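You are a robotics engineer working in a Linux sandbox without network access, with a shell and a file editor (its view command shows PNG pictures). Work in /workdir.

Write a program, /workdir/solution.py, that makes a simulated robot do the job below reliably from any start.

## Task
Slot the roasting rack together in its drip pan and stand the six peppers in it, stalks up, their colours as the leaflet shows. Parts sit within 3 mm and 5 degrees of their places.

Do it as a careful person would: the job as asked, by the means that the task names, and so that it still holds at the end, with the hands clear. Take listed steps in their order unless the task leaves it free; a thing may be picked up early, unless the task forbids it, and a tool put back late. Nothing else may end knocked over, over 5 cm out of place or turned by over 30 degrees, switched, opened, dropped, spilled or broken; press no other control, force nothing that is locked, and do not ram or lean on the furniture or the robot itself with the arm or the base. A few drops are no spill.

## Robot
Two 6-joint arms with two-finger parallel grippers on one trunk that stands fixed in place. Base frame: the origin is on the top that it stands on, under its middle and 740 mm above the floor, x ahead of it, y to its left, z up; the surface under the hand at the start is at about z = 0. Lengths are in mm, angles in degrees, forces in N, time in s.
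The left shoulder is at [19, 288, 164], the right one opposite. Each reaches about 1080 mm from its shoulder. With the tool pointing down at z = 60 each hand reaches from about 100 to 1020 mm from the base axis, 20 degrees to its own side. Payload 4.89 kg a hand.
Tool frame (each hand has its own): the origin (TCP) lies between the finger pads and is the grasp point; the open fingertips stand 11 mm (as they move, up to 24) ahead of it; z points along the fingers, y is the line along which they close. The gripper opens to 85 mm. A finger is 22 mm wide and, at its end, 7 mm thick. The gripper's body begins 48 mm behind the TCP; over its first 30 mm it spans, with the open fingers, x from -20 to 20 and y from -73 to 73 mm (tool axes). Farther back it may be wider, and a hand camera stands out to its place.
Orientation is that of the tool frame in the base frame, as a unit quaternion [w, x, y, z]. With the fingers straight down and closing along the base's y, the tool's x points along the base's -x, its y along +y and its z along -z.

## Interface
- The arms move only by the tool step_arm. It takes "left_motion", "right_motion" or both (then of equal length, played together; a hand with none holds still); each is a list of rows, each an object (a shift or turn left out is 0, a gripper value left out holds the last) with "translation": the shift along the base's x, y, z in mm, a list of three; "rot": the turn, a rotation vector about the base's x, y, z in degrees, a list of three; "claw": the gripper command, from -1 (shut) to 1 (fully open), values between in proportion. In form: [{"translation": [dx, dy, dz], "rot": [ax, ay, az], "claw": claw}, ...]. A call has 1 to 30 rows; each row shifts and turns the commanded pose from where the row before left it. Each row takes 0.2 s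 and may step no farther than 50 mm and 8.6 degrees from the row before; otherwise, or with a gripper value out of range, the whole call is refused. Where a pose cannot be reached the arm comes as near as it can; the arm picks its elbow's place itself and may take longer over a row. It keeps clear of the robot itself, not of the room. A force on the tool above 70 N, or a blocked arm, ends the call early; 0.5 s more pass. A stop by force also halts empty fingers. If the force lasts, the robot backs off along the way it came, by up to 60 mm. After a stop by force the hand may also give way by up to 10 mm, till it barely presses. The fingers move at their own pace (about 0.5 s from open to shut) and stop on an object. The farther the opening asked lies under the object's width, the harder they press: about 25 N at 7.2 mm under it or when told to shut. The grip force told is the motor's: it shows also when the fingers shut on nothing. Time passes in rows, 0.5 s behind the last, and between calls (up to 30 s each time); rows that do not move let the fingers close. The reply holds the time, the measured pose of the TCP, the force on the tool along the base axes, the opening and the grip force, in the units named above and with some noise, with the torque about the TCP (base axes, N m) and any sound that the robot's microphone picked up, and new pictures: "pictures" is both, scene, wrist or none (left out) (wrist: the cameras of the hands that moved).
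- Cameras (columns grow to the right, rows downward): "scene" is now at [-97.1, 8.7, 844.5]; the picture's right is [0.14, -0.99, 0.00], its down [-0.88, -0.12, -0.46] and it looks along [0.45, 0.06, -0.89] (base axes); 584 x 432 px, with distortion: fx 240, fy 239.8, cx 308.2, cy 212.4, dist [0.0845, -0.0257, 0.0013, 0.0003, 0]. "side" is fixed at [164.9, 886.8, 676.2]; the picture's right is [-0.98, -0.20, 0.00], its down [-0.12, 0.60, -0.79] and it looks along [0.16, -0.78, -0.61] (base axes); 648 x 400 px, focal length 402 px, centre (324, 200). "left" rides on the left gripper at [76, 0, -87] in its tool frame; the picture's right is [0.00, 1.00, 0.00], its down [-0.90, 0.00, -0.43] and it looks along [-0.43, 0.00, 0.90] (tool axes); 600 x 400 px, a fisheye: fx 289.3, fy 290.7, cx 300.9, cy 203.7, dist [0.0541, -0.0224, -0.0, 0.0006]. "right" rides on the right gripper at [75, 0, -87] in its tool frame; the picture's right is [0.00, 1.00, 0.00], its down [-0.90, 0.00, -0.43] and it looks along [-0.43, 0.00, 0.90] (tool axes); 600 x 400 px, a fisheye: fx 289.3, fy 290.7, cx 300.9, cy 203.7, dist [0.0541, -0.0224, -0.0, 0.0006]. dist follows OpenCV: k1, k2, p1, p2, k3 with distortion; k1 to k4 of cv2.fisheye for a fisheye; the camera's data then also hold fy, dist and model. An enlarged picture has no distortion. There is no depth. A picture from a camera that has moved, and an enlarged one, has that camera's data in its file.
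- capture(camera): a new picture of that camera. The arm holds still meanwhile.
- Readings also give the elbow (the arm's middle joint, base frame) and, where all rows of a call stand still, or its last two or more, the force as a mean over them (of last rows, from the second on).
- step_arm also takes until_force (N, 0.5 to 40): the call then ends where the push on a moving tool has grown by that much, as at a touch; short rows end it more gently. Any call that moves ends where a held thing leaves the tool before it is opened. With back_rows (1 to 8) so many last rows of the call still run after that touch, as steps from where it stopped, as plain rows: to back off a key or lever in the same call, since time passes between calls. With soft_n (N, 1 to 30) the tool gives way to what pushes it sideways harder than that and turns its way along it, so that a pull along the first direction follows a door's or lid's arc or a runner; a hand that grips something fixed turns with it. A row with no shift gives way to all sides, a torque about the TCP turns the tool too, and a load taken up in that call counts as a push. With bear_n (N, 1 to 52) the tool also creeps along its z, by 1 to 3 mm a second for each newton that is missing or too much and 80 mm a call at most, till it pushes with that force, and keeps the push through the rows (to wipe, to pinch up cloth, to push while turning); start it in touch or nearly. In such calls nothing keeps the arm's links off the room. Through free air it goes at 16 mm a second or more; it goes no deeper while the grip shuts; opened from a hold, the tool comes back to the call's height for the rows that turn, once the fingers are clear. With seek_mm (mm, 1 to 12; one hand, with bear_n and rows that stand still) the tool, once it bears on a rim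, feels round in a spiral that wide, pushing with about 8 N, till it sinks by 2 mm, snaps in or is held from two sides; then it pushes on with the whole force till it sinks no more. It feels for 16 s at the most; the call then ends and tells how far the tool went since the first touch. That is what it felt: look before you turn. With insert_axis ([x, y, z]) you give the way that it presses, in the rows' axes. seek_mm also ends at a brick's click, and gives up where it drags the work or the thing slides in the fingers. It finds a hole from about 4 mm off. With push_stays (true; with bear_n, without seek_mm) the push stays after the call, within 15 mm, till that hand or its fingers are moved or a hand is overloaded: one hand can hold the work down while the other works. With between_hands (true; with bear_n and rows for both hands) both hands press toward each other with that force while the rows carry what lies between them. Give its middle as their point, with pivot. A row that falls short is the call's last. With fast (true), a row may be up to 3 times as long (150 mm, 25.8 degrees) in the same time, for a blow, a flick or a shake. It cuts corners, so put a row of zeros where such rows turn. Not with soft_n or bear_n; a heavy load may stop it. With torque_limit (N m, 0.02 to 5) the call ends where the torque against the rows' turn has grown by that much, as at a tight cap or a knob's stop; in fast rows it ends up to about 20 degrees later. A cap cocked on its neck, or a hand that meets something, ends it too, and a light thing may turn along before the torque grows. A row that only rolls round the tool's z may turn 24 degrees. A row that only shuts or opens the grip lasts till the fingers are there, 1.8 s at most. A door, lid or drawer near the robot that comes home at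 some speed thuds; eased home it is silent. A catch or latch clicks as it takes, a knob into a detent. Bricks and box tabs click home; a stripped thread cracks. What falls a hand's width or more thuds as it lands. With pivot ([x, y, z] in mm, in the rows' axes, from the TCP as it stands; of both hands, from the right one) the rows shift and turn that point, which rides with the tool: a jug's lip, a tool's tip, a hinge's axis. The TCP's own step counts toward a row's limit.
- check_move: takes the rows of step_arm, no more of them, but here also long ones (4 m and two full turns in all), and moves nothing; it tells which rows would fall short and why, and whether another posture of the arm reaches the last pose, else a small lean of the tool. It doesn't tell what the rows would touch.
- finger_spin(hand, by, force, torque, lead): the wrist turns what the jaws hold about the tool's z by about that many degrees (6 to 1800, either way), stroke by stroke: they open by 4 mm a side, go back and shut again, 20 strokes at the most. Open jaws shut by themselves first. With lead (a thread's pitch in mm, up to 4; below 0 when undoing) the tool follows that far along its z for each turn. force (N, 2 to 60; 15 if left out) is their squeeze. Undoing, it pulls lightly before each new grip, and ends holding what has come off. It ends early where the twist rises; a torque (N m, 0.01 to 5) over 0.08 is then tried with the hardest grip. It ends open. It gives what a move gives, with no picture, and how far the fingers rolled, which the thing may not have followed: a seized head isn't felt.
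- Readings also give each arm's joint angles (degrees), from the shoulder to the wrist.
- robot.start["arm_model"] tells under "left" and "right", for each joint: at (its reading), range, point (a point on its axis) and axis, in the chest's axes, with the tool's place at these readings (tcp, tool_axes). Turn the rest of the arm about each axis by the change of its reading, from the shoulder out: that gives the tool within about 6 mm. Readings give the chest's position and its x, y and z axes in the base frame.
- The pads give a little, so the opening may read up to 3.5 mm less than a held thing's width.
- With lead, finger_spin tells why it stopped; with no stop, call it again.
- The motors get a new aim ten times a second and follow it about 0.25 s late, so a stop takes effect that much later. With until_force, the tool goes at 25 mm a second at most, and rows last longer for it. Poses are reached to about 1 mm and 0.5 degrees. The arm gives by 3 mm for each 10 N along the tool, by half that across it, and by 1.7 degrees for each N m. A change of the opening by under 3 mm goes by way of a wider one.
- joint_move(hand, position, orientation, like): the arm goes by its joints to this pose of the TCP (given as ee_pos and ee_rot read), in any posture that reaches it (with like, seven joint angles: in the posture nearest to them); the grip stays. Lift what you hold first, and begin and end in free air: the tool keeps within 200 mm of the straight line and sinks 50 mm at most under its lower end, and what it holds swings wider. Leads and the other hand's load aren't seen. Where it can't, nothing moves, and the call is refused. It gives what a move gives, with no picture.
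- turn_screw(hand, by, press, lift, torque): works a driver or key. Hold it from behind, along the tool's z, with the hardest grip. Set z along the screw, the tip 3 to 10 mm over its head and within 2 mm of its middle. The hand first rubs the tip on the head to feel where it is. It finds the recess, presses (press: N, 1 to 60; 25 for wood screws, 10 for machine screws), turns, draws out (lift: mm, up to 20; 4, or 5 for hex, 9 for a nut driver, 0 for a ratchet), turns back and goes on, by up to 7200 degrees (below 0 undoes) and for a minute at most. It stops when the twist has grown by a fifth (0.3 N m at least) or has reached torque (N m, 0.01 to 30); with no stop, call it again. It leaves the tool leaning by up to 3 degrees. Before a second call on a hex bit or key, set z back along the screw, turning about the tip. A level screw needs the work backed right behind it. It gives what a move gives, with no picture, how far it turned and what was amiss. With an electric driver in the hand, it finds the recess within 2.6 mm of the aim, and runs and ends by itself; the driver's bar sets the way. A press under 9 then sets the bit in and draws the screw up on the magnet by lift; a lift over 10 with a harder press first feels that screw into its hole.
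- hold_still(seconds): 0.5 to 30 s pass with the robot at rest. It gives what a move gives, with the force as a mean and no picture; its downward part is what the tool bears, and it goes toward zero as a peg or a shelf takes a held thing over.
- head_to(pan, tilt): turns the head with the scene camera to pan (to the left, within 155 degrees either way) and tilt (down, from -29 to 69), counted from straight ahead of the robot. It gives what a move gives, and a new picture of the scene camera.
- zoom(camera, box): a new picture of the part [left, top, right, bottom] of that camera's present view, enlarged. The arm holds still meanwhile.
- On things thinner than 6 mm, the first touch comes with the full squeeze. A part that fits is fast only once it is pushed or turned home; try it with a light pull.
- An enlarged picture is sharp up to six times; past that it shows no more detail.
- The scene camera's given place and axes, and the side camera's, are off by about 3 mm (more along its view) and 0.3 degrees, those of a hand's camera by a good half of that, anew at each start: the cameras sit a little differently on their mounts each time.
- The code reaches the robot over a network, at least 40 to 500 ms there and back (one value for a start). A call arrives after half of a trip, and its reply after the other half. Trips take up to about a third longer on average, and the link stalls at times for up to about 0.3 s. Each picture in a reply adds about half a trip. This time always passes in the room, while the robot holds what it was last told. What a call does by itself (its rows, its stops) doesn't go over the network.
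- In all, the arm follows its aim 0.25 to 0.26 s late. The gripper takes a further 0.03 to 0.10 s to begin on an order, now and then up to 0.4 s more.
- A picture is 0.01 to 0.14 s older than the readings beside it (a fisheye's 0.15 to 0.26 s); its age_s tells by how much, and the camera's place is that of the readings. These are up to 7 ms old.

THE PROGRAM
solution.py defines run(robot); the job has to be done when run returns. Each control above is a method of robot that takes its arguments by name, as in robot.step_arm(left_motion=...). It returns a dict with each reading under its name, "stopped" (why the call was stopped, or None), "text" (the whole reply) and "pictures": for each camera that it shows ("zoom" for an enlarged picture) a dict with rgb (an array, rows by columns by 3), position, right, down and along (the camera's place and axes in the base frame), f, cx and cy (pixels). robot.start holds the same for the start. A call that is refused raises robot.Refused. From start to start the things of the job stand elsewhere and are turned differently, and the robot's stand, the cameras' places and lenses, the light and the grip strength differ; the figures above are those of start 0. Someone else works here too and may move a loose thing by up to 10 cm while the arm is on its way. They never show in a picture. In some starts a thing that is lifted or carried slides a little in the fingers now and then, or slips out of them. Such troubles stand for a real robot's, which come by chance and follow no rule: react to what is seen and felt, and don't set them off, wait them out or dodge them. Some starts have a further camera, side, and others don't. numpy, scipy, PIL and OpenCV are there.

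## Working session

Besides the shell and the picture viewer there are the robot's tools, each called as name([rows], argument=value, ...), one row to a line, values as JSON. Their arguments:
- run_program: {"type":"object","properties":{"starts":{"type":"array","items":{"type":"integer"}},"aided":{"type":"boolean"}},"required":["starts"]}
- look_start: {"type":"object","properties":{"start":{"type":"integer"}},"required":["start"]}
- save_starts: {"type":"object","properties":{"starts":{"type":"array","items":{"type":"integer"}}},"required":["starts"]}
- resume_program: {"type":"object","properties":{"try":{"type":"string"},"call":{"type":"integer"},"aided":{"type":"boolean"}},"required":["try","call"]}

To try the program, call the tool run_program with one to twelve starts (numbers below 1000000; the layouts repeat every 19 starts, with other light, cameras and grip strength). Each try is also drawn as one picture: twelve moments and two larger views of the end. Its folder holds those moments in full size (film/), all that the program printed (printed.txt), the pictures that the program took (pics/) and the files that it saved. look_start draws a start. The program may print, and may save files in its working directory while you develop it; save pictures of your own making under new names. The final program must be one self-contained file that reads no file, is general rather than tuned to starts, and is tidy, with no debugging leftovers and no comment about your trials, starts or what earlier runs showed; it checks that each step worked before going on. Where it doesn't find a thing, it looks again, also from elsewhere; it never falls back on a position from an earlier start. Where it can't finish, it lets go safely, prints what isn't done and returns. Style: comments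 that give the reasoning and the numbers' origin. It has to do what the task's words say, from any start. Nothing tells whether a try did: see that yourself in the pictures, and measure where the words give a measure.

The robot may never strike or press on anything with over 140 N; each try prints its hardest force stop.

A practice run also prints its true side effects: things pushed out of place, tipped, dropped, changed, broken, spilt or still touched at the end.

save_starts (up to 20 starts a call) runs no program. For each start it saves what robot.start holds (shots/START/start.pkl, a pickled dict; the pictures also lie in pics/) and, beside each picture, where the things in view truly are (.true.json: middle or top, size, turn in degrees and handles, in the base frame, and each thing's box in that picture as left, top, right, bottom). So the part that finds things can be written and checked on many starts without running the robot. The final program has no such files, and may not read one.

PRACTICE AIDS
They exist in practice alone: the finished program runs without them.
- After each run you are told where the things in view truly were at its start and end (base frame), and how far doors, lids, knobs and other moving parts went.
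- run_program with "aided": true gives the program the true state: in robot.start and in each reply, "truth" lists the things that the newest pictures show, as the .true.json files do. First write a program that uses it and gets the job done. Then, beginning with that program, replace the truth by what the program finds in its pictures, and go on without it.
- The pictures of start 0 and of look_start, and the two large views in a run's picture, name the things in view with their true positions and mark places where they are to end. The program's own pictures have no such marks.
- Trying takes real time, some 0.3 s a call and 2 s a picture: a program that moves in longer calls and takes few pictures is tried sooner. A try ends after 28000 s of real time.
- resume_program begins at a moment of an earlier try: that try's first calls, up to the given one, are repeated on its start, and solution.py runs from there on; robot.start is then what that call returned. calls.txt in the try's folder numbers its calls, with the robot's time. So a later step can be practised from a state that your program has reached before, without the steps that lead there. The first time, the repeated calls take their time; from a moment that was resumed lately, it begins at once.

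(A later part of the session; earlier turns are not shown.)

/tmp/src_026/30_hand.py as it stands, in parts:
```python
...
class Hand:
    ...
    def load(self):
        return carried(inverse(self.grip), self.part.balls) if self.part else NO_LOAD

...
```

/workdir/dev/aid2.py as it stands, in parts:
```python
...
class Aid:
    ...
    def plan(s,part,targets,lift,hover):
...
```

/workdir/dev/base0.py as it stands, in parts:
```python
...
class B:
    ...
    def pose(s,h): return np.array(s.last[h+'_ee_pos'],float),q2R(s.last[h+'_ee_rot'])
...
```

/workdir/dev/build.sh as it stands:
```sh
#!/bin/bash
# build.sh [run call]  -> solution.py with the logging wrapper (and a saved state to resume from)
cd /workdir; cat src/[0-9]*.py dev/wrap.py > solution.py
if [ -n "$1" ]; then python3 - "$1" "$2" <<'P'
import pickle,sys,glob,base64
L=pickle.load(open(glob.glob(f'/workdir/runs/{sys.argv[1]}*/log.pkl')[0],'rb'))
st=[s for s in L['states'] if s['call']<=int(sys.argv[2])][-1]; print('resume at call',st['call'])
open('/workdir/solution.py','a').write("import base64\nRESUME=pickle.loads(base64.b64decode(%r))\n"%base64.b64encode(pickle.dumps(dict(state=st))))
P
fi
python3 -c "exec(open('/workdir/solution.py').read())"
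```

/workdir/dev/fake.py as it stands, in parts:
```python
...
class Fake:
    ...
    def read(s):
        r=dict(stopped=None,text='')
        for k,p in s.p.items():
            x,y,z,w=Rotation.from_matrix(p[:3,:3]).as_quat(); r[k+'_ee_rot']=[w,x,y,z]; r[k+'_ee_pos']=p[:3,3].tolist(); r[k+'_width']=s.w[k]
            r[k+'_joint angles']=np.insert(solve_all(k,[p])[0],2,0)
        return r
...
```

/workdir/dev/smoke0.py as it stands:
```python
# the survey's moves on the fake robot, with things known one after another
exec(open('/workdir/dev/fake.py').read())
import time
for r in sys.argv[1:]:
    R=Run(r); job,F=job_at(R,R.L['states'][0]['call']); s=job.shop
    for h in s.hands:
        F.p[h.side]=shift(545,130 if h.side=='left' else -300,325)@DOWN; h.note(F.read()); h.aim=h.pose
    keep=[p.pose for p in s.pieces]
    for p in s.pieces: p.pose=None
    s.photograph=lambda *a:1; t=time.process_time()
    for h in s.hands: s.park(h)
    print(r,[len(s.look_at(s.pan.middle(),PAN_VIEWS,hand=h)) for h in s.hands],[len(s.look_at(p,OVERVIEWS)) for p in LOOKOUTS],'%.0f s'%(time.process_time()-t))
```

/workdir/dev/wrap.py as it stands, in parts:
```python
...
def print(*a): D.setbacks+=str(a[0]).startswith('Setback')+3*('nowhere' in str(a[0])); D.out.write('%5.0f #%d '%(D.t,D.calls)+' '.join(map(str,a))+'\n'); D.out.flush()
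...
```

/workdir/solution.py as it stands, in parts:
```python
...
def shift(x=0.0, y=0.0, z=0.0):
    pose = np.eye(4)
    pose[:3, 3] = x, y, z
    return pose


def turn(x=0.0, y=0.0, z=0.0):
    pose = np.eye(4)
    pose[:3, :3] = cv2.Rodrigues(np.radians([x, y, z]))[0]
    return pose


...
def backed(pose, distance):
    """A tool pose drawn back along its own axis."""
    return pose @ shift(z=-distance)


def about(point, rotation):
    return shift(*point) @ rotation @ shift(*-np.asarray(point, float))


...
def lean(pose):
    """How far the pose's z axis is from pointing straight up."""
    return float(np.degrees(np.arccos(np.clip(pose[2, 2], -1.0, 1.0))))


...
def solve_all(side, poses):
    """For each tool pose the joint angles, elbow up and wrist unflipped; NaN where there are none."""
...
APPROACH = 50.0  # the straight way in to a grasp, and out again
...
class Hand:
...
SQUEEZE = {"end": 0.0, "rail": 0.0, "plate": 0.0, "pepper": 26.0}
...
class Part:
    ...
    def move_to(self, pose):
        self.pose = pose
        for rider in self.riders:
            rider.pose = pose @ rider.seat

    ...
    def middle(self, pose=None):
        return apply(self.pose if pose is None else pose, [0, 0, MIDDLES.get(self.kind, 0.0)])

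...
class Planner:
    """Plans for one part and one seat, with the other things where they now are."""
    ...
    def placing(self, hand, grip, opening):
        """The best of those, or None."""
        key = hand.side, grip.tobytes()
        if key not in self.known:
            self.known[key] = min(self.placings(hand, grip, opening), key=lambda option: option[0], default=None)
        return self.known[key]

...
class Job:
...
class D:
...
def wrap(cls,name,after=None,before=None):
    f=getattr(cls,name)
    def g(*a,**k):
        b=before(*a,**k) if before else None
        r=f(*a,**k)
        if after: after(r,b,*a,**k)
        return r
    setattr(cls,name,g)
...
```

```bash
cd /workdir; grep -a -h 'Setback' runs/01[89]_*/log.txt runs/02[06]_*/log.txt | sed -E 's/^ *[0-9]+ #[0-9]+ //; s/(red|green|yellow) //' | cut -c1-110 | sort | uniq -c | sort -rn; grep -a -c lay_down runs/02[06]_*/log.txt | tr '\n' ' '; grep -a 'not where' runs/01[89]_*/log.txt runs/02[06]_*/log.txt | cut -c1-150; sed -n 60,100p dev/wrap.py | cut -c1-200
```

```text
     15 Setback: no pepper lies within reach.
     13 Setback: the right hand was stopped: it fell short.
     11 Setback: the rail has slid too far for this hand-over.
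     10 Setback: the pepper has slid too far to be seated from here.
      5 Setback: the rail has shifted too far for this grasp.
      5 Setback: the left hand was stopped: it fell short.
      4 Setback: the rail has slid too far to be seated from here.
      4 Setback: the pictures do not show how the rail lies in the hand.
      4 Setback: the left hand finds no view of the rail.
      3 Setback: the left hand finds no view of the pepper.
      2 Setback: the rail has slipped out of the right hand.
      2 Setback: the pepper is not seen to sit in its place.
      1 Setback: there is no clear way for the right arm.
      1 Setback: the rail has slipped out of the left hand.
      1 Setback: the plate has slipped out of the left hand.
      1 Setback: the pictures do not show how the pepper lies in the hand.
      1 Setback: the pepper has shifted too far for this grasp.
runs/020_start104/log.txt:0 runs/020_start109/log.txt:1 runs/020_start113/log.txt:1 runs/020_start114/log.txt:0 runs/020_start116/log.txt:1 runs/020_start117/log.txt:1 runs/020_start118/log.txt:1 runs/020_start119/log.txt:1 runs/020_start120/log.txt:1 runs/020_start124/log.txt:1 runs/020_start125/log.txt:1 runs/020_start126/log.txt:0 runs/026_start127/log.txt:0 runs/026_start128/log.txt:1 runs/026_start132/log.txt:0 runs/026_start137/log.txt:1 runs/026_start138/log.txt:1 runs/026_start139/log.txt:1 runs/026_start142/log.txt:0 runs/026_start144/log.txt:1 runs/026_start145/log.txt:1 runs/026_start149/log.txt:0         k=max(range(n,len(D.fits)),key=lambda k:D.fits[k]['support']); f=D.fits[k]; p=h.part
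        print('     fit%d(%d) measure %s s%.2f n%d moved%s %.1fdeg %s'%(k,len(D.fits)-n,p.name,f['support'],f['seen'],p.middle(f['pose'])-p.middle(old),apart(old,p.nearest(f['pose'],old))[1],terr(p,f[
Workshop.measure=measure
wrap(Hand,'creep',lambda r,b,h,way,goal,ds:print('     creep',r,*difference(way(goal,ds[-1]),h.pose)))
def _found(r,b,s,parts,pictures,level):
    for p in parts:
        f=[f for f in D.fits[b:] if f['pose'] is p.pose]
        print('  found',p.name,'s%.2f n%d'%(f[0]['support'],f[0]['seen']) if f else '',terr(p,p.pose,[t for q in pictures for t in q.truth]) if p.pose is not None else 'NONE !!')
wrap(Workshop,'find',_found,lambda *a:len(D.fits))
wrap(Workshop,'find_boards',lambda r,b,s,pics:[print('  board',p.name,terr(p,p.pose,[t for q in pics for t in q.truth]) if p.pose is not None else None) for p in s.boards])
wrap(Workshop,'read_leaflet',lambda r,b,s:print('  colours',r))
wrap(Workshop,'locate',lambda r,b,s,p:print('  located',p.name,r,terr(p,p.pose) if r else ''),lambda s,p:print('  locate',p.name))
wrap(Workshop,'take_view',lambda r,b,s,h,p,v,*a:r or print('  NO VIEW',h.side,p.mean(0),v))
_cal=calibrate
def calibrate(pan,views,boxes):
    r=_cal(pan,views,boxes); print('  calibrated',r[1],[len(v) for v in views],terr(pan,pan.pose)); return r
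wrap(Job,'take',lambda r,b,s,h,p,pose,g:print('   gripped w=%.1f'%h.opening),lambda s,h,p,pose,g:print(' take',p.name,h.side,'cost %.0f'%g.cost,'at',p.middle(),'tip',apply(g.pose,[0,0,22]),'dir',g.pos
for n in('insert','hand_over','lay_down','put_down'): wrap(Job,n,None,lambda s,h,*a,n=n:print(' '+n,h.side,h.part.name))
wrap(Job,'lower',lambda r,b,s,h,seat,place:print('   lower',r,'height %.1f w=%.1f'%(s.height(h.part,seat),h.opening)))
wrap(Hand,'feel',lambda r,b,h,goal,force,step:r and print('     touch f%.0f short %.1f'%(force,apart(h.pose,goal)[0]),D.last[h.side+'_wrist_force']))
wrap(Job,'accept',lambda r,b,s,p,seat,pics:print(' ==> accept',p.name,r))
def snapshot(job):
    s=job.shop; A=[s.leaflet,s.pan]+s.boards+s.pieces
    seat=lambda p:None if p.seat is None else [q is p.seat for q in SEATS[p.kind]].index(True)
    D.states.append(dict(call=D.calls,t=D.t,parts=[(p.kind,p.colour,p.pose,p.last_seen,seat(p)) for p in A],colours=s.colours,homes=s.homes,hands=[(h.mount,A.index(h.part) if h.part else None,h.grip,h
wrap(Job,'advance',None,lambda s,*a:snapshot(s))
wrap(Job,'inspect',None,lambda s,*a:(snapshot(s),print(' inspect')))
RESUME=None
def restore(job,st):
    s=job.shop; s.pieces=[Part(k,c) for k,c,*_ in st['parts'][4:]]; A=[s.leaflet,s.pan]+s.boards+s.pieces
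    for p,(k,c,pose,last,seat) in zip(A,st['parts']):
        p.pose,p.last_seen=pose,last
        if seat is not None: p.seat=SEATS[k][seat]; s.pan.riders.append(p)
    s.colours,s.homes=st['colours'],st['homes']
    for h,(m,i,g,aim) in zip(s.hands,st['hands']): h.mount,h.part,h.grip,h.aim=m,None if i is None else A[i],g,aim
if_resume=lambda r,b,job,robot:RESUME and restore(job,RESUME['state'])
wrap(Job,'__init__',if_resume)
_run=run
def run(robot):
    D.out=open('log.txt','w'); P=Proxy(robot)
    if RESUME:
```

```bash
cd /workdir; ls runs/026_start127 runs/026_start127/pics | head -24 | tr '\n' ' '; cat > /tmp/mvd.py <<'E'
import pickle,glob,json,numpy as np,os
for d in sorted(glob.glob('/workdir/runs/0[12][0-9]_*')):
    if not os.path.exists(d+'/log.pkl') or d[14:17] in('021','022','023','024','025'): continue
    try: L=pickle.load(open(d+'/log.pkl','rb'))
    except Exception: continue
    if not L.get('pics') or 'truth' not in L['pics'][0]: continue
    lay=int(d.split('start')[1])%19
    T0=[t for f in glob.glob(f'/workdir/shots/{lay}/pics/*.true.json') for t in (lambda j:j if isinstance(j,list) else j.get('things'))(json.load(open(f)))]
    first=L['states'][0]['call'] if L.get('states') else 999; out={}
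    for p in L['pics']:
        for t in p['truth']:
            if 'centre' not in t: continue
            job=t['name'].endswith(('pepper','end','rail','plate'))
            if job and p['call']>first: continue
            c=[np.linalg.norm(np.subtract(t['centre'],u['centre'])) for u in T0 if u['name']==t['name'] and 'centre' in u]
            if c and min(c)>8: out.setdefault(t['name'],(p['call'],round(min(c))))
    if out: print(d[14:],out)
E
python3 /tmp/mvd.py
```

```text
runs/026_start127: calls.txt film film.png log.pkl log.txt pics printed.txt solution.py  runs/026_start127/pics: 000_left.json 000_left.png 000_right.json 000_right.png 000_scene.json 000_scene.png 000_side.json 000_side.png 006_scene.json 006_scene.png 007_left.json 007_left.png 008_right.json Traceback (most recent call last):
  File "/tmp/mvd.py", line 6, in <module>
    if not L.get('pics') or 'truth' not in L['pics'][0]: continue
           ^^^^^
AttributeError: 'list' object has no attribute 'get'
```

```bash
cd /workdir; sed -i "s/    if not L.get('pics')/    if not isinstance(L,dict) or not L.get('pics')/" /tmp/mvd.py; python3 /tmp/mvd.py
```

```text
019_start113 {'drip pan': (275, 11)}
```

```bash
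cd /workdir; cat > dev/events.py <<'E'

# ---- practice only: staged mishaps, to exercise the recovery
D.limit=2200; D.setbacks=-25; D.rng=None; D.plan={}; D.drop=None; D.step=-1; D.seat=None
def _stage(job,name,seat):
    s=job.shop
    if D.rng is None:
        D.rng=np.random.default_rng(int(abs(s.pan.pose[0,3])*1e4)); r=D.rng
        steps=list(r.choice(5,2,replace=False))+list(5+r.choice(6,2,replace=False))
        D.plan={int(k):str(r.choice(KINDS)) for k in steps}; print('PLAN',D.plan)
    k=len(s.pan.riders); ev=D.plan.pop(k,None); r=D.rng
    if not ev: return
    a=r.uniform(0,2*np.pi); d=r.uniform(30,90)*np.array([np.cos(a),np.sin(a),0])
    if ev=='drop': D.drop=r.uniform(0,1.15)
    elif ev=='pan': D.pan=(d,r.uniform(-12,12))
    elif ev=='part': D.part=(d,r.uniform(-25,25))
    print('EVENT',ev,name,d,D.drop)
D.pan=D.part=None
KINDS=['drop','drop','drop','pan','part']
wrap(Job,'advance',None,_stage)
def _moved_pan(job,hand,seat,wanted):
    pan=job.shop.pan; d,y=D.pan; D.pan=None; M=shift(*d)@about(pan.pose[:3,3],turn(z=y)); old=pan.pose; pan.move_to(M@pan.pose)
    pl=Planner(job.shop,hand.part,seat).placing(hand,hand.grip,hand.loose)
    if pl is None: pan.move_to(old); print('EVENT pan skipped'); return wanted
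    return pl[1]
_insert=Job.insert
Job.insert=lambda job,hand,seat,wanted:_insert(job,hand,seat,_moved_pan(job,hand,seat,wanted) if D.pan else wanted)
_take=Job.take
def take(job,hand,part,pose,grasp):
    if D.part and not hand.other.part:
        d,y=D.part; D.part=None; M=shift(*d)@about(part.middle(),turn(z=y))
        if np.isfinite(solve_all(hand.side,[backed(M@pose@grasp.pose,APPROACH)])).all(): part.pose=M@part.pose; pose=M@pose
        else: print('EVENT part skipped')
    return _take(job,hand,part,pose,grasp)
Job.take=take
_play=Hand.play
def play(h,poses,opening=None,**k):
    if D.drop is not None and h.part and not h.other.part and len(poses)>7 and sys._getframe(1).f_code.co_name=='travel':
        n=int(min(D.drop,1)*(len(poses)-3))+1; D.drop=None; _play(h,poses[:n]); print('EVENT letting fall at',h.part.middle(),'lean %.0f'%lean(h.part.pose))
        _play(h,[h.aim]*4,h.opening+14); return _play(h,[h.aim]*4,SQUEEZE[h.part.kind])
    return _play(h,poses,opening,**k)
Hand.play=play
E
dev/build.sh; cat dev/events.py >> solution.py; python3 -c "exec(open('/workdir/solution.py').read())"; python3 dev/smoke0.py 026_start145; cp -r src /tmp/src_027
```

```text
026_start145 [5, 5] [2, 2, 2, 2, 2] 16 s
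```

run_program(starts=[127,128,132,139,145,142,133,138,134,136], aided=true)

```text
start 127: the program ran to its end; ended at 1664 s after 744 calls; force stops 0; side effects: none; picture: runs/027_start127/film.png
truly, at the start (base frame, mm): drip pan middle [308.0, 165.0, 13.0], turned -96.0 degrees; rack end middle [290.0, -10.0, 51.0], turned 0.0 degrees; rack rail middle [190.0, 455.0, 26.0], turned -90.0 degrees; rack end middle [290.0, -57.0, 51.0], turned 0.0 degrees; rack rail middle [238.0, 455.0, 26.0], turned -90.0 degrees; holed plate middle [340.0, 455.0, 24.0], turned -90.0 degrees; red pepper middle [348.0, -173.0, 24.0], turned -4.0 degrees; yellow pepper middle [232.0, -120.0, 24.0], turned 4.0 degrees; green pepper middle [232.0, -226.0, 24.0], turned 3.0 degrees; green pepper middle [348.0, -120.0, 24.0], turned -175.0 degrees; yellow pepper middle [348.0, -226.0, 24.0], turned 178.0 degrees; red pepper middle [232.0, -173.0, 24.0], turned 174.0 degrees; roasting rack leaflet middle [559.0, 207.0, 133.0], turned -91.0 degrees; blue dish cloth middle [281.0, -372.0, 19.0]; pepper board middle [290.0, -125.0, 12.0], turned -90.0 degrees
truly, at the end (base frame, mm): drip pan middle [308.0, 165.0, 13.0], turned -96.0 degrees; rack end middle [297.0, 70.0, 46.0], turned -6.0 degrees; rack rail middle [254.0, 171.0, 49.0], turned -97.0 degrees; rack end middle [319.0, 259.0, 46.0], turned -7.0 degrees; rack rail middle [361.0, 159.0, 49.0], turned -96.0 degrees; holed plate middle [308.0, 165.0, 79.0], turned -96.0 degrees; red pepper middle [283.0, 224.0, 67.0], turned -71.0 degrees; yellow pepper middle [340.0, 161.0, 67.0], turned 138.0 degrees; green pepper middle [270.0, 113.0, 67.0], turned 100.0 degrees; green pepper middle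 [346.0, 217.0, 67.0], turned -139.0 degrees; yellow pepper middle [276.0, 168.0, 67.0], turned 39.0 degrees; red pepper middle [334.0, 105.0, 67.0], turned 122.0 degrees

start 128: the program ran to its end; ended at 1503 s after 728 calls; force stops 0; side effects: none; picture: runs/027_start128/film.png
truly, at the start (base frame, mm): drip pan middle [272.0, 178.0, 13.0], turned -23.0 degrees; rack end middle [284.0, -8.0, 51.0], turned 1.0 degrees; rack rail middle [192.0, 464.0, 26.0], turned -93.0 degrees; rack end middle [285.0, -55.0, 51.0], turned 1.0 degrees; rack rail middle [240.0, 461.0, 26.0], turned -93.0 degrees; holed plate middle [342.0, 456.0, 24.0], turned -93.0 degrees; red pepper middle [346.0, -170.0, 24.0], turned -3.0 degrees; yellow pepper middle [229.0, -120.0, 24.0], turned 5.0 degrees; green pepper middle [231.0, -226.0, 24.0], turned 4.0 degrees; green pepper middle [345.0, -117.0, 24.0], turned -174.0 degrees; yellow pepper middle [347.0, -223.0, 24.0], turned 179.0 degrees; red pepper middle [230.0, -173.0, 24.0], turned 175.0 degrees; roasting rack leaflet middle [548.0, 145.0, 133.0], turned -93.0 degrees; blue dish cloth middle [281.0, -372.0, 19.0]; pepper board middle [287.0, -123.0, 12.0], turned -89.0 degrees; rack board middle [292.0, 458.0, 11.0], turned -93.0 degrees
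truly, at the end (base frame, mm): drip pan middle [272.0, 178.0, 13.0], turned -23.0 degrees; rack end middle [185.0, 216.0, 46.0], turned -113.0 degrees; rack rail middle [251.0, 128.0, 49.0], turned -23.0 degrees; rack end middle [359.0, 141.0, 46.0], turned 67.0 degrees; rack rail middle [293.0, 228.0, 49.0], turned -23.0 degrees; holed plate middle [272.0, 178.0, 79.0], turned -23.0 degrees; red pepper middle [208.0, 171.0, 67.0], turned 80.0 degrees; yellow pepper middle [285.0, 208.0, 67.0], turned -139.0 degrees; green pepper middle [234.0, 230.0, 67.0], turned 102.0 degrees; green pepper middle [311.0, 127.0, 67.0], turned 79.0 degrees; yellow pepper middle [259.0, 149.0, 67.0], turned 101.0 degrees; red pepper middle [336.0, 185.0, 67.0], turned 102.0 degrees

start 132: the program ran to its end; ended at 1441 s after 732 calls; force stops 0; side effects: none; picture: runs/027_start132/film.png
truly, at the start (base frame, mm): drip pan middle [237.0, 188.0, 13.0], turned -180.0 degrees; rack end middle [290.0, -10.0, 51.0], turned 0.0 degrees; rack rail middle [186.0, 459.0, 26.0], turned -87.0 degrees; rack end middle [290.0, -57.0, 51.0], turned 0.0 degrees; rack rail middle [234.0, 461.0, 26.0], turned -87.0 degrees; holed plate middle [391.0, 507.0, 24.0], turned 174.0 degrees; red pepper middle [348.0, -173.0, 24.0], turned -4.0 degrees; yellow pepper middle [232.0, -120.0, 24.0], turned 4.0 degrees; green pepper middle [232.0, -226.0, 24.0], turned 3.0 degrees; green pepper middle [348.0, -120.0, 24.0], turned -175.0 degrees; yellow pepper middle [348.0, -226.0, 24.0], turned 178.0 degrees; red pepper middle [232.0, -173.0, 24.0], turned 174.0 degrees; roasting rack leaflet middle [540.0, 172.0, 133.0], turned -87.0 degrees; pepper board middle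 [290.0, -125.0, 12.0], turned -90.0 degrees; rack board middle [286.0, 464.0, 11.0], turned -87.0 degrees; blue dish cloth middle [281.0, -372.0, 19.0]
truly, at the end (base frame, mm): drip pan middle [237.0, 188.0, 13.0], turned -180.0 degrees; rack end middle [143.0, 187.0, 46.0], turned -90.0 degrees; rack rail middle [238.0, 133.0, 49.0], turned 0.0 degrees; rack end middle [333.0, 188.0, 46.0], turned 90.0 degrees; rack rail middle [238.0, 241.0, 49.0], turned 0.0 degrees; holed plate middle [237.0, 187.0, 79.0], turned -180.0 degrees; red pepper middle [181.0, 155.0, 67.0], turned 81.0 degrees; yellow pepper middle [237.0, 219.0, 67.0], turned 99.0 degrees; green pepper middle [181.0, 219.0, 67.0], turned 99.0 degrees; green pepper middle [293.0, 155.0, 66.0], turned 79.0 degrees; yellow pepper middle [237.0, 155.0, 67.0], turned 117.0 degrees; red pepper middle [293.0, 219.0, 67.0], turned 118.0 degrees

start 139: the program ran to its end; ended at 1400 s after 729 calls; force stops 0; side effects: none; picture: runs/027_start139/film.png
truly, at the start (base frame, mm): drip pan middle [208.0, 109.0, 13.0], turned -5.0 degrees; rack end middle [290.0, -60.0, 51.0], turned 0.0 degrees; rack rail middle [198.0, 409.0, 26.0], turned -86.0 degrees; rack end middle [290.0, -107.0, 51.0], turned 0.0 degrees; rack rail middle [245.0, 412.0, 26.0], turned -86.0 degrees; holed plate middle [347.0, 419.0, 24.0], turned -86.0 degrees; red pepper middle [348.0, -223.0, 24.0], turned -4.0 degrees; yellow pepper middle [232.0, -170.0, 24.0], turned 4.0 degrees; green pepper middle [232.0, -276.0, 24.0], turned 3.0 degrees; green pepper middle [348.0, -170.0, 24.0], turned -175.0 degrees; yellow pepper middle [348.0, -276.0, 24.0], turned 178.0 degrees; red pepper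 middle [232.0, -223.0, 24.0], turned 174.0 degrees; roasting rack leaflet middle [547.0, 135.0, 133.0], turned -91.0 degrees; blue dish cloth middle [281.0, -422.0, 19.0]
truly, at the end (base frame, mm): drip pan middle [208.0, 109.0, 13.0], turned -5.0 degrees; rack end middle [303.0, 100.0, 46.0], turned 85.0 degrees; rack rail middle [203.0, 55.0, 49.0], turned -5.0 degrees; rack end middle [114.0, 118.0, 46.0], turned 85.0 degrees; rack rail middle [214.0, 162.0, 49.0], turned 175.0 degrees; holed plate middle [208.0, 108.0, 79.0], turned -5.0 degrees; red pepper middle [150.0, 82.0, 67.0], turned 138.0 degrees; yellow pepper middle [211.0, 140.0, 67.0], turned 83.0 degrees; green pepper middle [155.0, 145.0, 67.0], turned 100.0 degrees; green pepper middle [261.0, 71.0, 67.0], turned 83.0 degrees; yellow pepper middle [206.0, 76.0, 67.0], turned 116.0 degrees; red pepper middle [267.0, 135.0, 67.0], turned 101.0 degrees

start 145: the program ran to its end; ended at 1714 s after 841 calls; force stops 0; side effects: none; picture: runs/027_start145/film.png
truly, at the start (base frame, mm): drip pan middle [96.0, 186.0, 13.0], turned -160.0 degrees; rack end middle [290.0, -10.0, 51.0], turned 0.0 degrees; rack rail middle [190.0, 455.0, 26.0], turned -90.0 degrees; rack end middle [290.0, -57.0, 51.0], turned 0.0 degrees; rack rail middle [238.0, 455.0, 26.0], turned -90.0 degrees; holed plate middle [413.0, 465.0, 24.0], turned 177.0 degrees; red pepper middle [348.0, -173.0, 24.0], turned -4.0 degrees; yellow pepper middle [232.0, -120.0, 24.0], turned 4.0 degrees; green pepper middle [232.0, -226.0, 24.0], turned 3.0 degrees; green pepper middle [348.0, -120.0, 24.0], turned -175.0 degrees; yellow pepper middle [348.0, -226.0, 24.0], turned 178.0 degrees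; red pepper middle [232.0, -173.0, 24.0], turned 174.0 degrees; roasting rack leaflet middle [531.0, 154.0, 133.0], turned -90.0 degrees; pepper board middle [290.0, -125.0, 12.0], turned -90.0 degrees; rack board middle [290.0, 455.0, 11.0], turned -90.0 degrees; blue dish cloth middle [281.0, -372.0, 19.0]
truly, at the end (base frame, mm): drip pan middle [96.0, 186.0, 13.0], turned -160.0 degrees; rack end middle [7.0, 154.0, 46.0], turned 110.0 degrees; rack rail middle [114.0, 135.0, 49.0], turned 19.0 degrees; rack end middle [186.0, 217.0, 46.0], turned 110.0 degrees; rack rail middle [78.0, 236.0, 49.0], turned 19.0 degrees; holed plate middle [96.0, 185.0, 79.0], turned 20.0 degrees; red pepper middle [54.0, 136.0, 67.0], turned 156.0 degrees; yellow pepper middle [86.0, 215.0, 67.0], turned 99.0 degrees; green pepper middle [160.0, 174.0, 67.0], turned -73.0 degrees; green pepper middle [33.0, 196.0, 67.0], turned 104.0 degrees; yellow pepper middle [107.0, 155.0, 67.0], turned 121.0 degrees; red pepper middle [138.0, 234.0, 67.0], turned 106.0 degrees

start 142: the program ran to its end; ended at 1545 s after 666 calls; force stops 0; side effects: none; picture: runs/027_start142/film.png
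truly, at the start (base frame, mm): drip pan middle [254.0, 182.0, 13.0], turned 164.0 degrees; rack end middle [340.0, -10.0, 51.0], turned 0.0 degrees; rack rail middle [240.0, 455.0, 26.0], turned -90.0 degrees; rack end middle [340.0, -57.0, 51.0], turned 0.0 degrees; rack rail middle [288.0, 455.0, 26.0], turned -90.0 degrees; holed plate middle [396.0, 462.0, 24.0], turned 78.0 degrees; red pepper middle [398.0, -173.0, 24.0], turned -4.0 degrees; yellow pepper middle [282.0, -120.0, 24.0], turned 4.0 degrees; green pepper middle [282.0, -226.0, 24.0], turned 3.0 degrees; green pepper middle [398.0, -120.0, 24.0], turned -175.0 degrees; yellow pepper middle [398.0, -226.0, 24.0], turned 178.0 degrees; red pepper middle [282.0, -173.0, 24.0], turned 174.0 degrees; roasting rack leaflet middle [609.0, 190.0, 133.0], turned -92.0 degrees; blue dish cloth middle [331.0, -372.0, 19.0]; pepper board middle [340.0, -125.0, 12.0], turned -90.0 degrees; rack board middle [340.0, 455.0, 11.0], turned -90.0 degrees
truly, at the end (base frame, mm): drip pan middle [254.0, 182.0, 13.0], turned 164.0 degrees; rack end middle [345.0, 154.0, 46.0], turned 73.0 degrees; rack rail middle [269.0, 233.0, 49.0], turned 164.0 degrees; rack end middle [162.0, 208.0, 46.0], turned 74.0 degrees; rack rail middle [238.0, 129.0, 49.0], turned -17.0 degrees; holed plate middle [254.0, 180.0, 79.0], turned 163.0 degrees; red pepper middle [191.0, 166.0, 67.0], turned 58.0 degrees; yellow pepper middle [263.0, 211.0, 67.0], turned -120.0 degrees; green pepper middle [298.0, 134.0, 67.0], turned 101.0 degrees; green pepper middle [209.0, 227.0, 67.0], turned 80.0 degrees; yellow pepper middle [245.0, 150.0, 67.0], turned 82.0 degrees; red pepper middle [316.0, 195.0, 67.0], turned -120.0 degrees

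start 133: the program ran to its end; ended at 3304 s after 1515 calls; force stops 0; side effects: none; picture: runs/027_start133/film.png
truly, at the start (base frame, mm): drip pan middle [341.0, 107.0, 13.0], turned -89.0 degrees; rack end middle [340.0, -60.0, 51.0], turned 0.0 degrees; rack rail middle [228.0, 405.0, 26.0], turned -94.0 degrees; rack end middle [340.0, -107.0, 51.0], turned 0.0 degrees; rack rail middle [276.0, 401.0, 26.0], turned -94.0 degrees; holed plate middle [378.0, 395.0, 24.0], turned -94.0 degrees; red pepper middle [398.0, -223.0, 24.0], turned -4.0 degrees; yellow pepper middle [282.0, -170.0, 24.0], turned 4.0 degrees; green pepper middle [282.0, -276.0, 24.0], turned 3.0 degrees; green pepper middle [398.0, -170.0, 24.0], turned -175.0 degrees; yellow pepper middle [398.0, -276.0, 24.0], turned 178.0 degrees; red pepper middle [282.0, -223.0, 24.0], turned 174.0 degrees; roasting rack leaflet middle [611.0, 139.0, 133.0], turned -90.0 degrees; blue dish cloth middle [331.0, -422.0, 19.0]; pepper board middle [340.0, -175.0, 12.0], turned -90.0 degrees; rack board middle [328.0, 398.0, 11.0], turned -94.0 degrees
truly, at the end (base frame, mm): drip pan middle [341.0, 107.0, 13.0], turned -89.0 degrees; rack end middle [342.0, 12.0, 46.0], turned 1.0 degrees; rack rail middle [395.0, 108.0, 49.0], turned -89.0 degrees; rack end middle [340.0, 202.0, 46.0], turned 1.0 degrees; rack rail middle [288.0, 106.0, 49.0], turned -89.0 degrees; holed plate middle [341.0, 106.0, 79.0], turned -89.0 degrees; red pepper middle [309.0, 162.0, 67.0], turned 100.0 degrees; yellow pepper middle [373.0, 107.0, 67.0], turned 2.0 degrees; green pepper middle [373.0, 163.0, 67.0], turned 99.0 degrees; green pepper middle [299.0, -31.0, 20.0], turned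 26.0 degrees; yellow pepper middle [309.0, 106.0, 67.0], turned -1.0 degrees; red pepper middle [374.0, 51.0, 67.0], turned 116.0 degrees; pepper board middle [340.0, -176.0, 12.0], turned -90.0 degrees; blue dish cloth middle [331.0, -422.0, 19.0]; roasting rack leaflet middle [611.0, 139.0, 133.0], turned -90.0 degrees

start 138: the program ran to its end; ended at 935 s after 459 calls; force stops 0; side effects: none; picture: runs/027_start138/film.png
truly, at the start (base frame, mm): drip pan middle [248.0, 156.0, 13.0], turned 93.0 degrees; rack end middle [290.0, -10.0, 51.0], turned 0.0 degrees; rack rail middle [196.0, 459.0, 26.0], turned -88.0 degrees; rack end middle [290.0, -57.0, 51.0], turned 0.0 degrees; rack rail middle [244.0, 461.0, 26.0], turned -88.0 degrees; holed plate middle [346.0, 464.0, 24.0], turned -88.0 degrees; red pepper middle [348.0, -173.0, 24.0], turned -4.0 degrees; yellow pepper middle [232.0, -120.0, 24.0], turned 4.0 degrees; green pepper middle [232.0, -226.0, 24.0], turned 3.0 degrees; green pepper middle [348.0, -120.0, 24.0], turned -175.0 degrees; yellow pepper middle [348.0, -226.0, 24.0], turned 178.0 degrees; red pepper middle [232.0, -173.0, 24.0], turned 174.0 degrees; roasting rack leaflet middle [542.0, 183.0, 133.0], turned -90.0 degrees; pepper board middle [290.0, -125.0, 12.0], turned -90.0 degrees; blue dish cloth middle [281.0, -372.0, 19.0]; rack board middle [296.0, 463.0, 11.0], turned -88.0 degrees
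truly, at the end (base frame, mm): drip pan middle [248.0, 156.0, 13.0], turned 93.0 degrees; rack end middle [243.0, 251.0, 46.0], turned 3.0 degrees; rack rail middle [358.0, 400.0, 16.0], turned -102.0 degrees; rack end middle [253.0, 61.0, 46.0], turned 3.0 degrees; rack rail middle [302.0, 159.0, 49.0], turned -87.0 degrees; holed plate middle [346.0, 464.0, 24.0], turned -88.0 degrees; red pepper middle [348.0, -173.0, 24.0], turned -4.0 degrees; yellow pepper middle [232.0, -120.0, 24.0], turned 4.0 degrees; green pepper middle [232.0, -226.0, 24.0], turned 3.0 degrees; green pepper middle [348.0, -120.0, 24.0], turned -175.0 degrees; yellow pepper middle [348.0, -226.0, 24.0], turned 178.0 degrees; red pepper middle [232.0, -173.0, 24.0], turned 174.0 degrees

start 134: the program ran to its end; ended at 2878 s after 1133 calls; force stops 0; side effects: none; picture: runs/027_start134/film.png
truly, at the start (base frame, mm): drip pan middle [339.0, 126.0, 13.0], turned -1.0 degrees; rack end middle [340.0, -60.0, 51.0], turned 0.0 degrees; rack rail middle [240.0, 405.0, 26.0], turned -90.0 degrees; rack end middle [340.0, -107.0, 51.0], turned 0.0 degrees; rack rail middle [288.0, 405.0, 26.0], turned -90.0 degrees; holed plate middle [415.0, 406.0, 24.0], turned 92.0 degrees; red pepper middle [398.0, -223.0, 24.0], turned -4.0 degrees; yellow pepper middle [282.0, -170.0, 24.0], turned 4.0 degrees; green pepper middle [282.0, -276.0, 24.0], turned 3.0 degrees; green pepper middle [398.0, -170.0, 24.0], turned -175.0 degrees; yellow pepper middle [398.0, -276.0, 24.0], turned 178.0 degrees; red pepper middle [282.0, -223.0, 24.0], turned 174.0 degrees; roasting rack leaflet middle [605.0, 155.0, 133.0], turned -91.0 degrees; blue dish cloth middle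 [331.0, -422.0, 19.0]; pepper board middle [340.0, -175.0, 12.0], turned -90.0 degrees
truly, at the end (base frame, mm): drip pan middle [339.0, 126.0, 13.0], turned -1.0 degrees; rack end middle [331.0, -12.0, 15.0], turned 9.0 degrees; rack rail middle [240.0, 405.0, 26.0], turned -90.0 degrees; rack end middle [434.0, 124.0, 46.0], turned 89.0 degrees; rack rail middle [288.0, 405.0, 26.0], turned -90.0 degrees; holed plate middle [415.0, 406.0, 24.0], turned 92.0 degrees; red pepper middle [398.0, -223.0, 24.0], turned -4.0 degrees; yellow pepper middle [282.0, -170.0, 24.0], turned 4.0 degrees; green pepper middle [282.0, -276.0, 24.0], turned 3.0 degrees; green pepper middle [398.0, -170.0, 24.0], turned -175.0 degrees; yellow pepper middle [398.0, -276.0, 24.0], turned 178.0 degrees; red pepper middle [282.0, -223.0, 24.0], turned 174.0 degrees; rack board middle [340.0, 405.0, 11.0], turned -90.0 degrees; roasting rack leaflet middle [605.0, 155.0, 133.0], turned -91.0 degrees; red napkin middle [351.0, 660.0, 13.0]

start 136: the program ran to its end; ended at 1496 s after 690 calls; force stops 0; side effects: none; picture: runs/027_start136/film.png
truly, at the start (base frame, mm): drip pan middle [321.0, 166.0, 13.0], turned -83.0 degrees; rack end middle [340.0, -10.0, 51.0], turned 0.0 degrees; rack rail middle [243.0, 468.0, 26.0], turned -92.0 degrees; rack end middle [340.0, -57.0, 51.0], turned 0.0 degrees; rack rail middle [291.0, 466.0, 26.0], turned -92.0 degrees; holed plate middle [484.0, 477.0, 23.0], turned 0.0 degrees; red pepper middle [398.0, -173.0, 24.0], turned -4.0 degrees; yellow pepper middle [282.0, -120.0, 24.0], turned 4.0 degrees; green pepper middle [282.0, -226.0, 24.0], turned 3.0 degrees; green pepper middle [398.0,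 -120.0, 24.0], turned -175.0 degrees; yellow pepper middle [398.0, -226.0, 24.0], turned 178.0 degrees; red pepper middle [282.0, -173.0, 24.0], turned 174.0 degrees; roasting rack leaflet middle [594.0, 173.0, 133.0], turned -90.0 degrees; blue dish cloth middle [331.0, -372.0, 19.0]
truly, at the end (base frame, mm): drip pan middle [321.0, 166.0, 13.0], turned -83.0 degrees; rack end middle [309.0, 260.0, 46.0], turned 7.0 degrees; rack rail middle [268.0, 159.0, 49.0], turned -82.0 degrees; rack end middle [334.0, 72.0, 46.0], turned 7.0 degrees; rack rail middle [375.0, 173.0, 49.0], turned -83.0 degrees; holed plate middle [322.0, 166.0, 79.0], turned -83.0 degrees; red pepper middle [282.0, 217.0, 67.0], turned 98.0 degrees; yellow pepper middle [353.0, 170.0, 67.0], turned -140.0 degrees; green pepper middle [297.0, 106.0, 67.0], turned 102.0 degrees; green pepper middle [346.0, 225.0, 67.0], turned 100.0 degrees; yellow pepper middle [290.0, 161.0, 67.0], turned 15.0 degrees; red pepper middle [361.0, 114.0, 67.0], turned 59.0 degrees
```

```bash
cd /workdir; for d in runs/027_*; do echo == $d; grep -a -E 'EVENT [ls]|EVENT pa|Setback|STOP|CRASH|nowhere|Not in|last look|located' $d/log.txt | sed -E 's/ +/ /g; s/Setback: //; s/err\[.*//' | cut -c1-120 | awk '{k=$0; sub(/^ *[0-9]+ #[0-9]+ /,"",k); if(c[k]++<2) printf "%s |", $0}' | sed -E 's/ [0-9]+ #/#/g'; echo; grep -a FINAL $d/log.txt | grep -oE '/[0-9]+' | tr -d '\n'; echo; done
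```

```text
== runs/027_start127
#173 EVENT letting fall at [240.2 449.7 88.7] lean 0 |#175 the rail has slipped out of the right hand. |#206 located rail True !! |#265 EVENT letting fall at [359.8 413.8 129.4] lean 6 |#267 the rail has slipped out of the left hand. |#292 located rail True !! |#497 EVENT letting fall at [371.9 171.6 179.2] lean 23 |#499 the red pepper has slipped out of the right hand. |#558 located red pepper True  |#623 EVENT part red pepper [ 43.7 -13.5 0.0] None |#630 the red pepper is not where it was. |#657 located red pepper True  |
/0/0/0/0/0/1/1/1/1/1/1
== runs/027_start128
#72 EVENT pan end [ 56.6 -67.8 0.0] None |#92 the pan is not where it was. |#121 located pan True  |#148 EVENT pan end [52.4 7.2 0.0] None |#169 the pan is not where it was. |#199 located pan True  |#450 EVENT pan red pepper [-39.9 -16.0 0.0] None |#565 EVENT pan red pepper [-27.0 18.6 0.0] None |
/0/0/0/0/0/2/1/1/0/1/0
== runs/027_start132
#88 EVENT letting fall at [145.9 177.9 107.5] lean 5 |#90 the end has slipped out of the left hand. |#116 located end True  |#179 EVENT part end [ 3.9 71.2 0.0] None |#186 the end is not where it was. |#215 located end True  |#450 EVENT part green pepper [47.6 31.4 0.0] None |#457 the green pepper is not where it was. |#487 located green pepper True  |#679 EVENT letting fall at [292.1 154.9 145.6] lean 0 |#681 the green pepper has slipped out of the left hand. |#705 located green pepper True  |
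/0/0/0/0/0/1/1/1/2/1/1
== runs/027_start133
#218 EVENT letting fall at [242.8 390.3 96.9] lean 1 |#220 the rail has slipped out of the left hand. |#249 located rail True  |#292 EVENT part plate [-79.5 9.7 0.0] None |#299 the plate is not where it was. |#327 located plate True  |#476 EVENT pan red pepper [-15.8 43.8 0.0] None |#499 the pan is not where it was. |#530 located pan True  |#605 EVENT letting fall at [338.0 4.5 152.8] lean 21 |#607 the green pepper has slipped out of the left hand. |#634 located green pepper True  |#634 no green pepper lies within reach. |#658 located green pepper True  |#658 no green pepper lies within reach. |#808 located green pepper True !! |#961 located green pepper True !! |#1515 CRASH Traceback (most recent call last): |

== runs/027_start134
#96 located rail True  |#145 EVENT letting fall at [313.0 12.8 118.2] lean 0 |#147 the end has slipped out of the left hand. |#175 located end True  |#175 no end lies within reach. |#200 located end True  |#200 no end lies within reach. |#1095 the right hand was stopped: it fell short. |#1133 CRASH Traceback (most recent call last): |

== runs/027_start136
#96 located rail True  |#230 EVENT letting fall at [268.5 157.8 130.3] lean 0 |#232 the rail has slipped out of the right hand. |#259 located rail True  |#271 EVENT part plate [68.6 41.9 0.0] None |#276 the plate is not where it was. |#303 located plate True  |#348 the yellow pepper is not where it was. |#378 located yellow pepper True  |#467 EVENT letting fall at [284.0 216.5 144.4] lean 0 |#469 the red pepper has slipped out of the right hand. |#495 located red pepper True  |#507 EVENT pan green pepper [ 16.6 -37.1 0.0] None |#528 the pan is not where it was. |#557 located pan True  |
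/0/0/0/0/0/1/1/1/0/1/0
== runs/027_start138
#218 EVENT letting fall at [370.8 398.1 129.0] lean 7 |#220 the rail has slipped out of the left hand. |#420 located rail False  |#420 One rail is nowhere to be seen. |#420 no rail lies within reach. |#420 no rail lies within reach. |#458 Not in place: rail, plate, green pepper, yellow pepper, red pepper, red pepper, yellow pepper, green pepper. |
/0/90/0/0/0/84/84/84/84/84/84
== runs/027_start139
#194 EVENT part rail [55.3 5.4 0.0] None |#202 the rail is not where it was. |#232 located rail True  |#288 EVENT letting fall at [223.0 104.0 159.8] lean 9 |#290 the plate has slipped out of the right hand. |#317 located plate True  |#376 EVENT part yellow pepper [23.3 84.6 0.0] None |#383 the yellow pepper is not where it was. |#415 located yellow pepper True  |#570 EVENT part red pepper [59.3 27.4 0.0] None |#577 the red pepper is not where it was. |#605 located red pepper True  |
/0/0/0/0/0/1/0/1/0/0/1
== runs/027_start142
#147 EVENT pan rail [-22.9 -23.7 0.0] None |#172 the pan is not where it was. |#200 located pan True  |#290 EVENT letting fall at [397.4 358.9 120.8] lean 9 |#292 the plate has slipped out of the left hand. |#318 located plate True  |#466 EVENT pan yellow pepper [40.5 14.0 0.0] None |#488 the pan is not where it was. |#512 located pan True  |#538 EVENT part red pepper [80.4 0.5 0.0] None |#546 the red pepper is not where it was. |#576 located red pepper True  |
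/0/0/0/0/0/1/1/0/0/1/0
== runs/027_start145
#123 EVENT letting fall at [286.2 -8.0 114.6] lean 0 |#125 the end has slipped out of the right hand. |#197 located end True  |#248 EVENT letting fall at [189.5 290.0 182.2] lean 19 |#250 the rail has slipped out of the right hand. |#279 located rail True  |#545 EVENT letting fall at [ 347.8 -166.8 80.1] lean 83 |#547 the red pepper has slipped out of the right hand. |#574 located red pepper True  |#725 EVENT letting fall at [ 194.2 -114.7 98.3] lean 68 |#727 the green pepper has slipped out of the left hand. |#758 located green pepper True  |
/0/0/0/0/0/0/1/1/1/1/1
```

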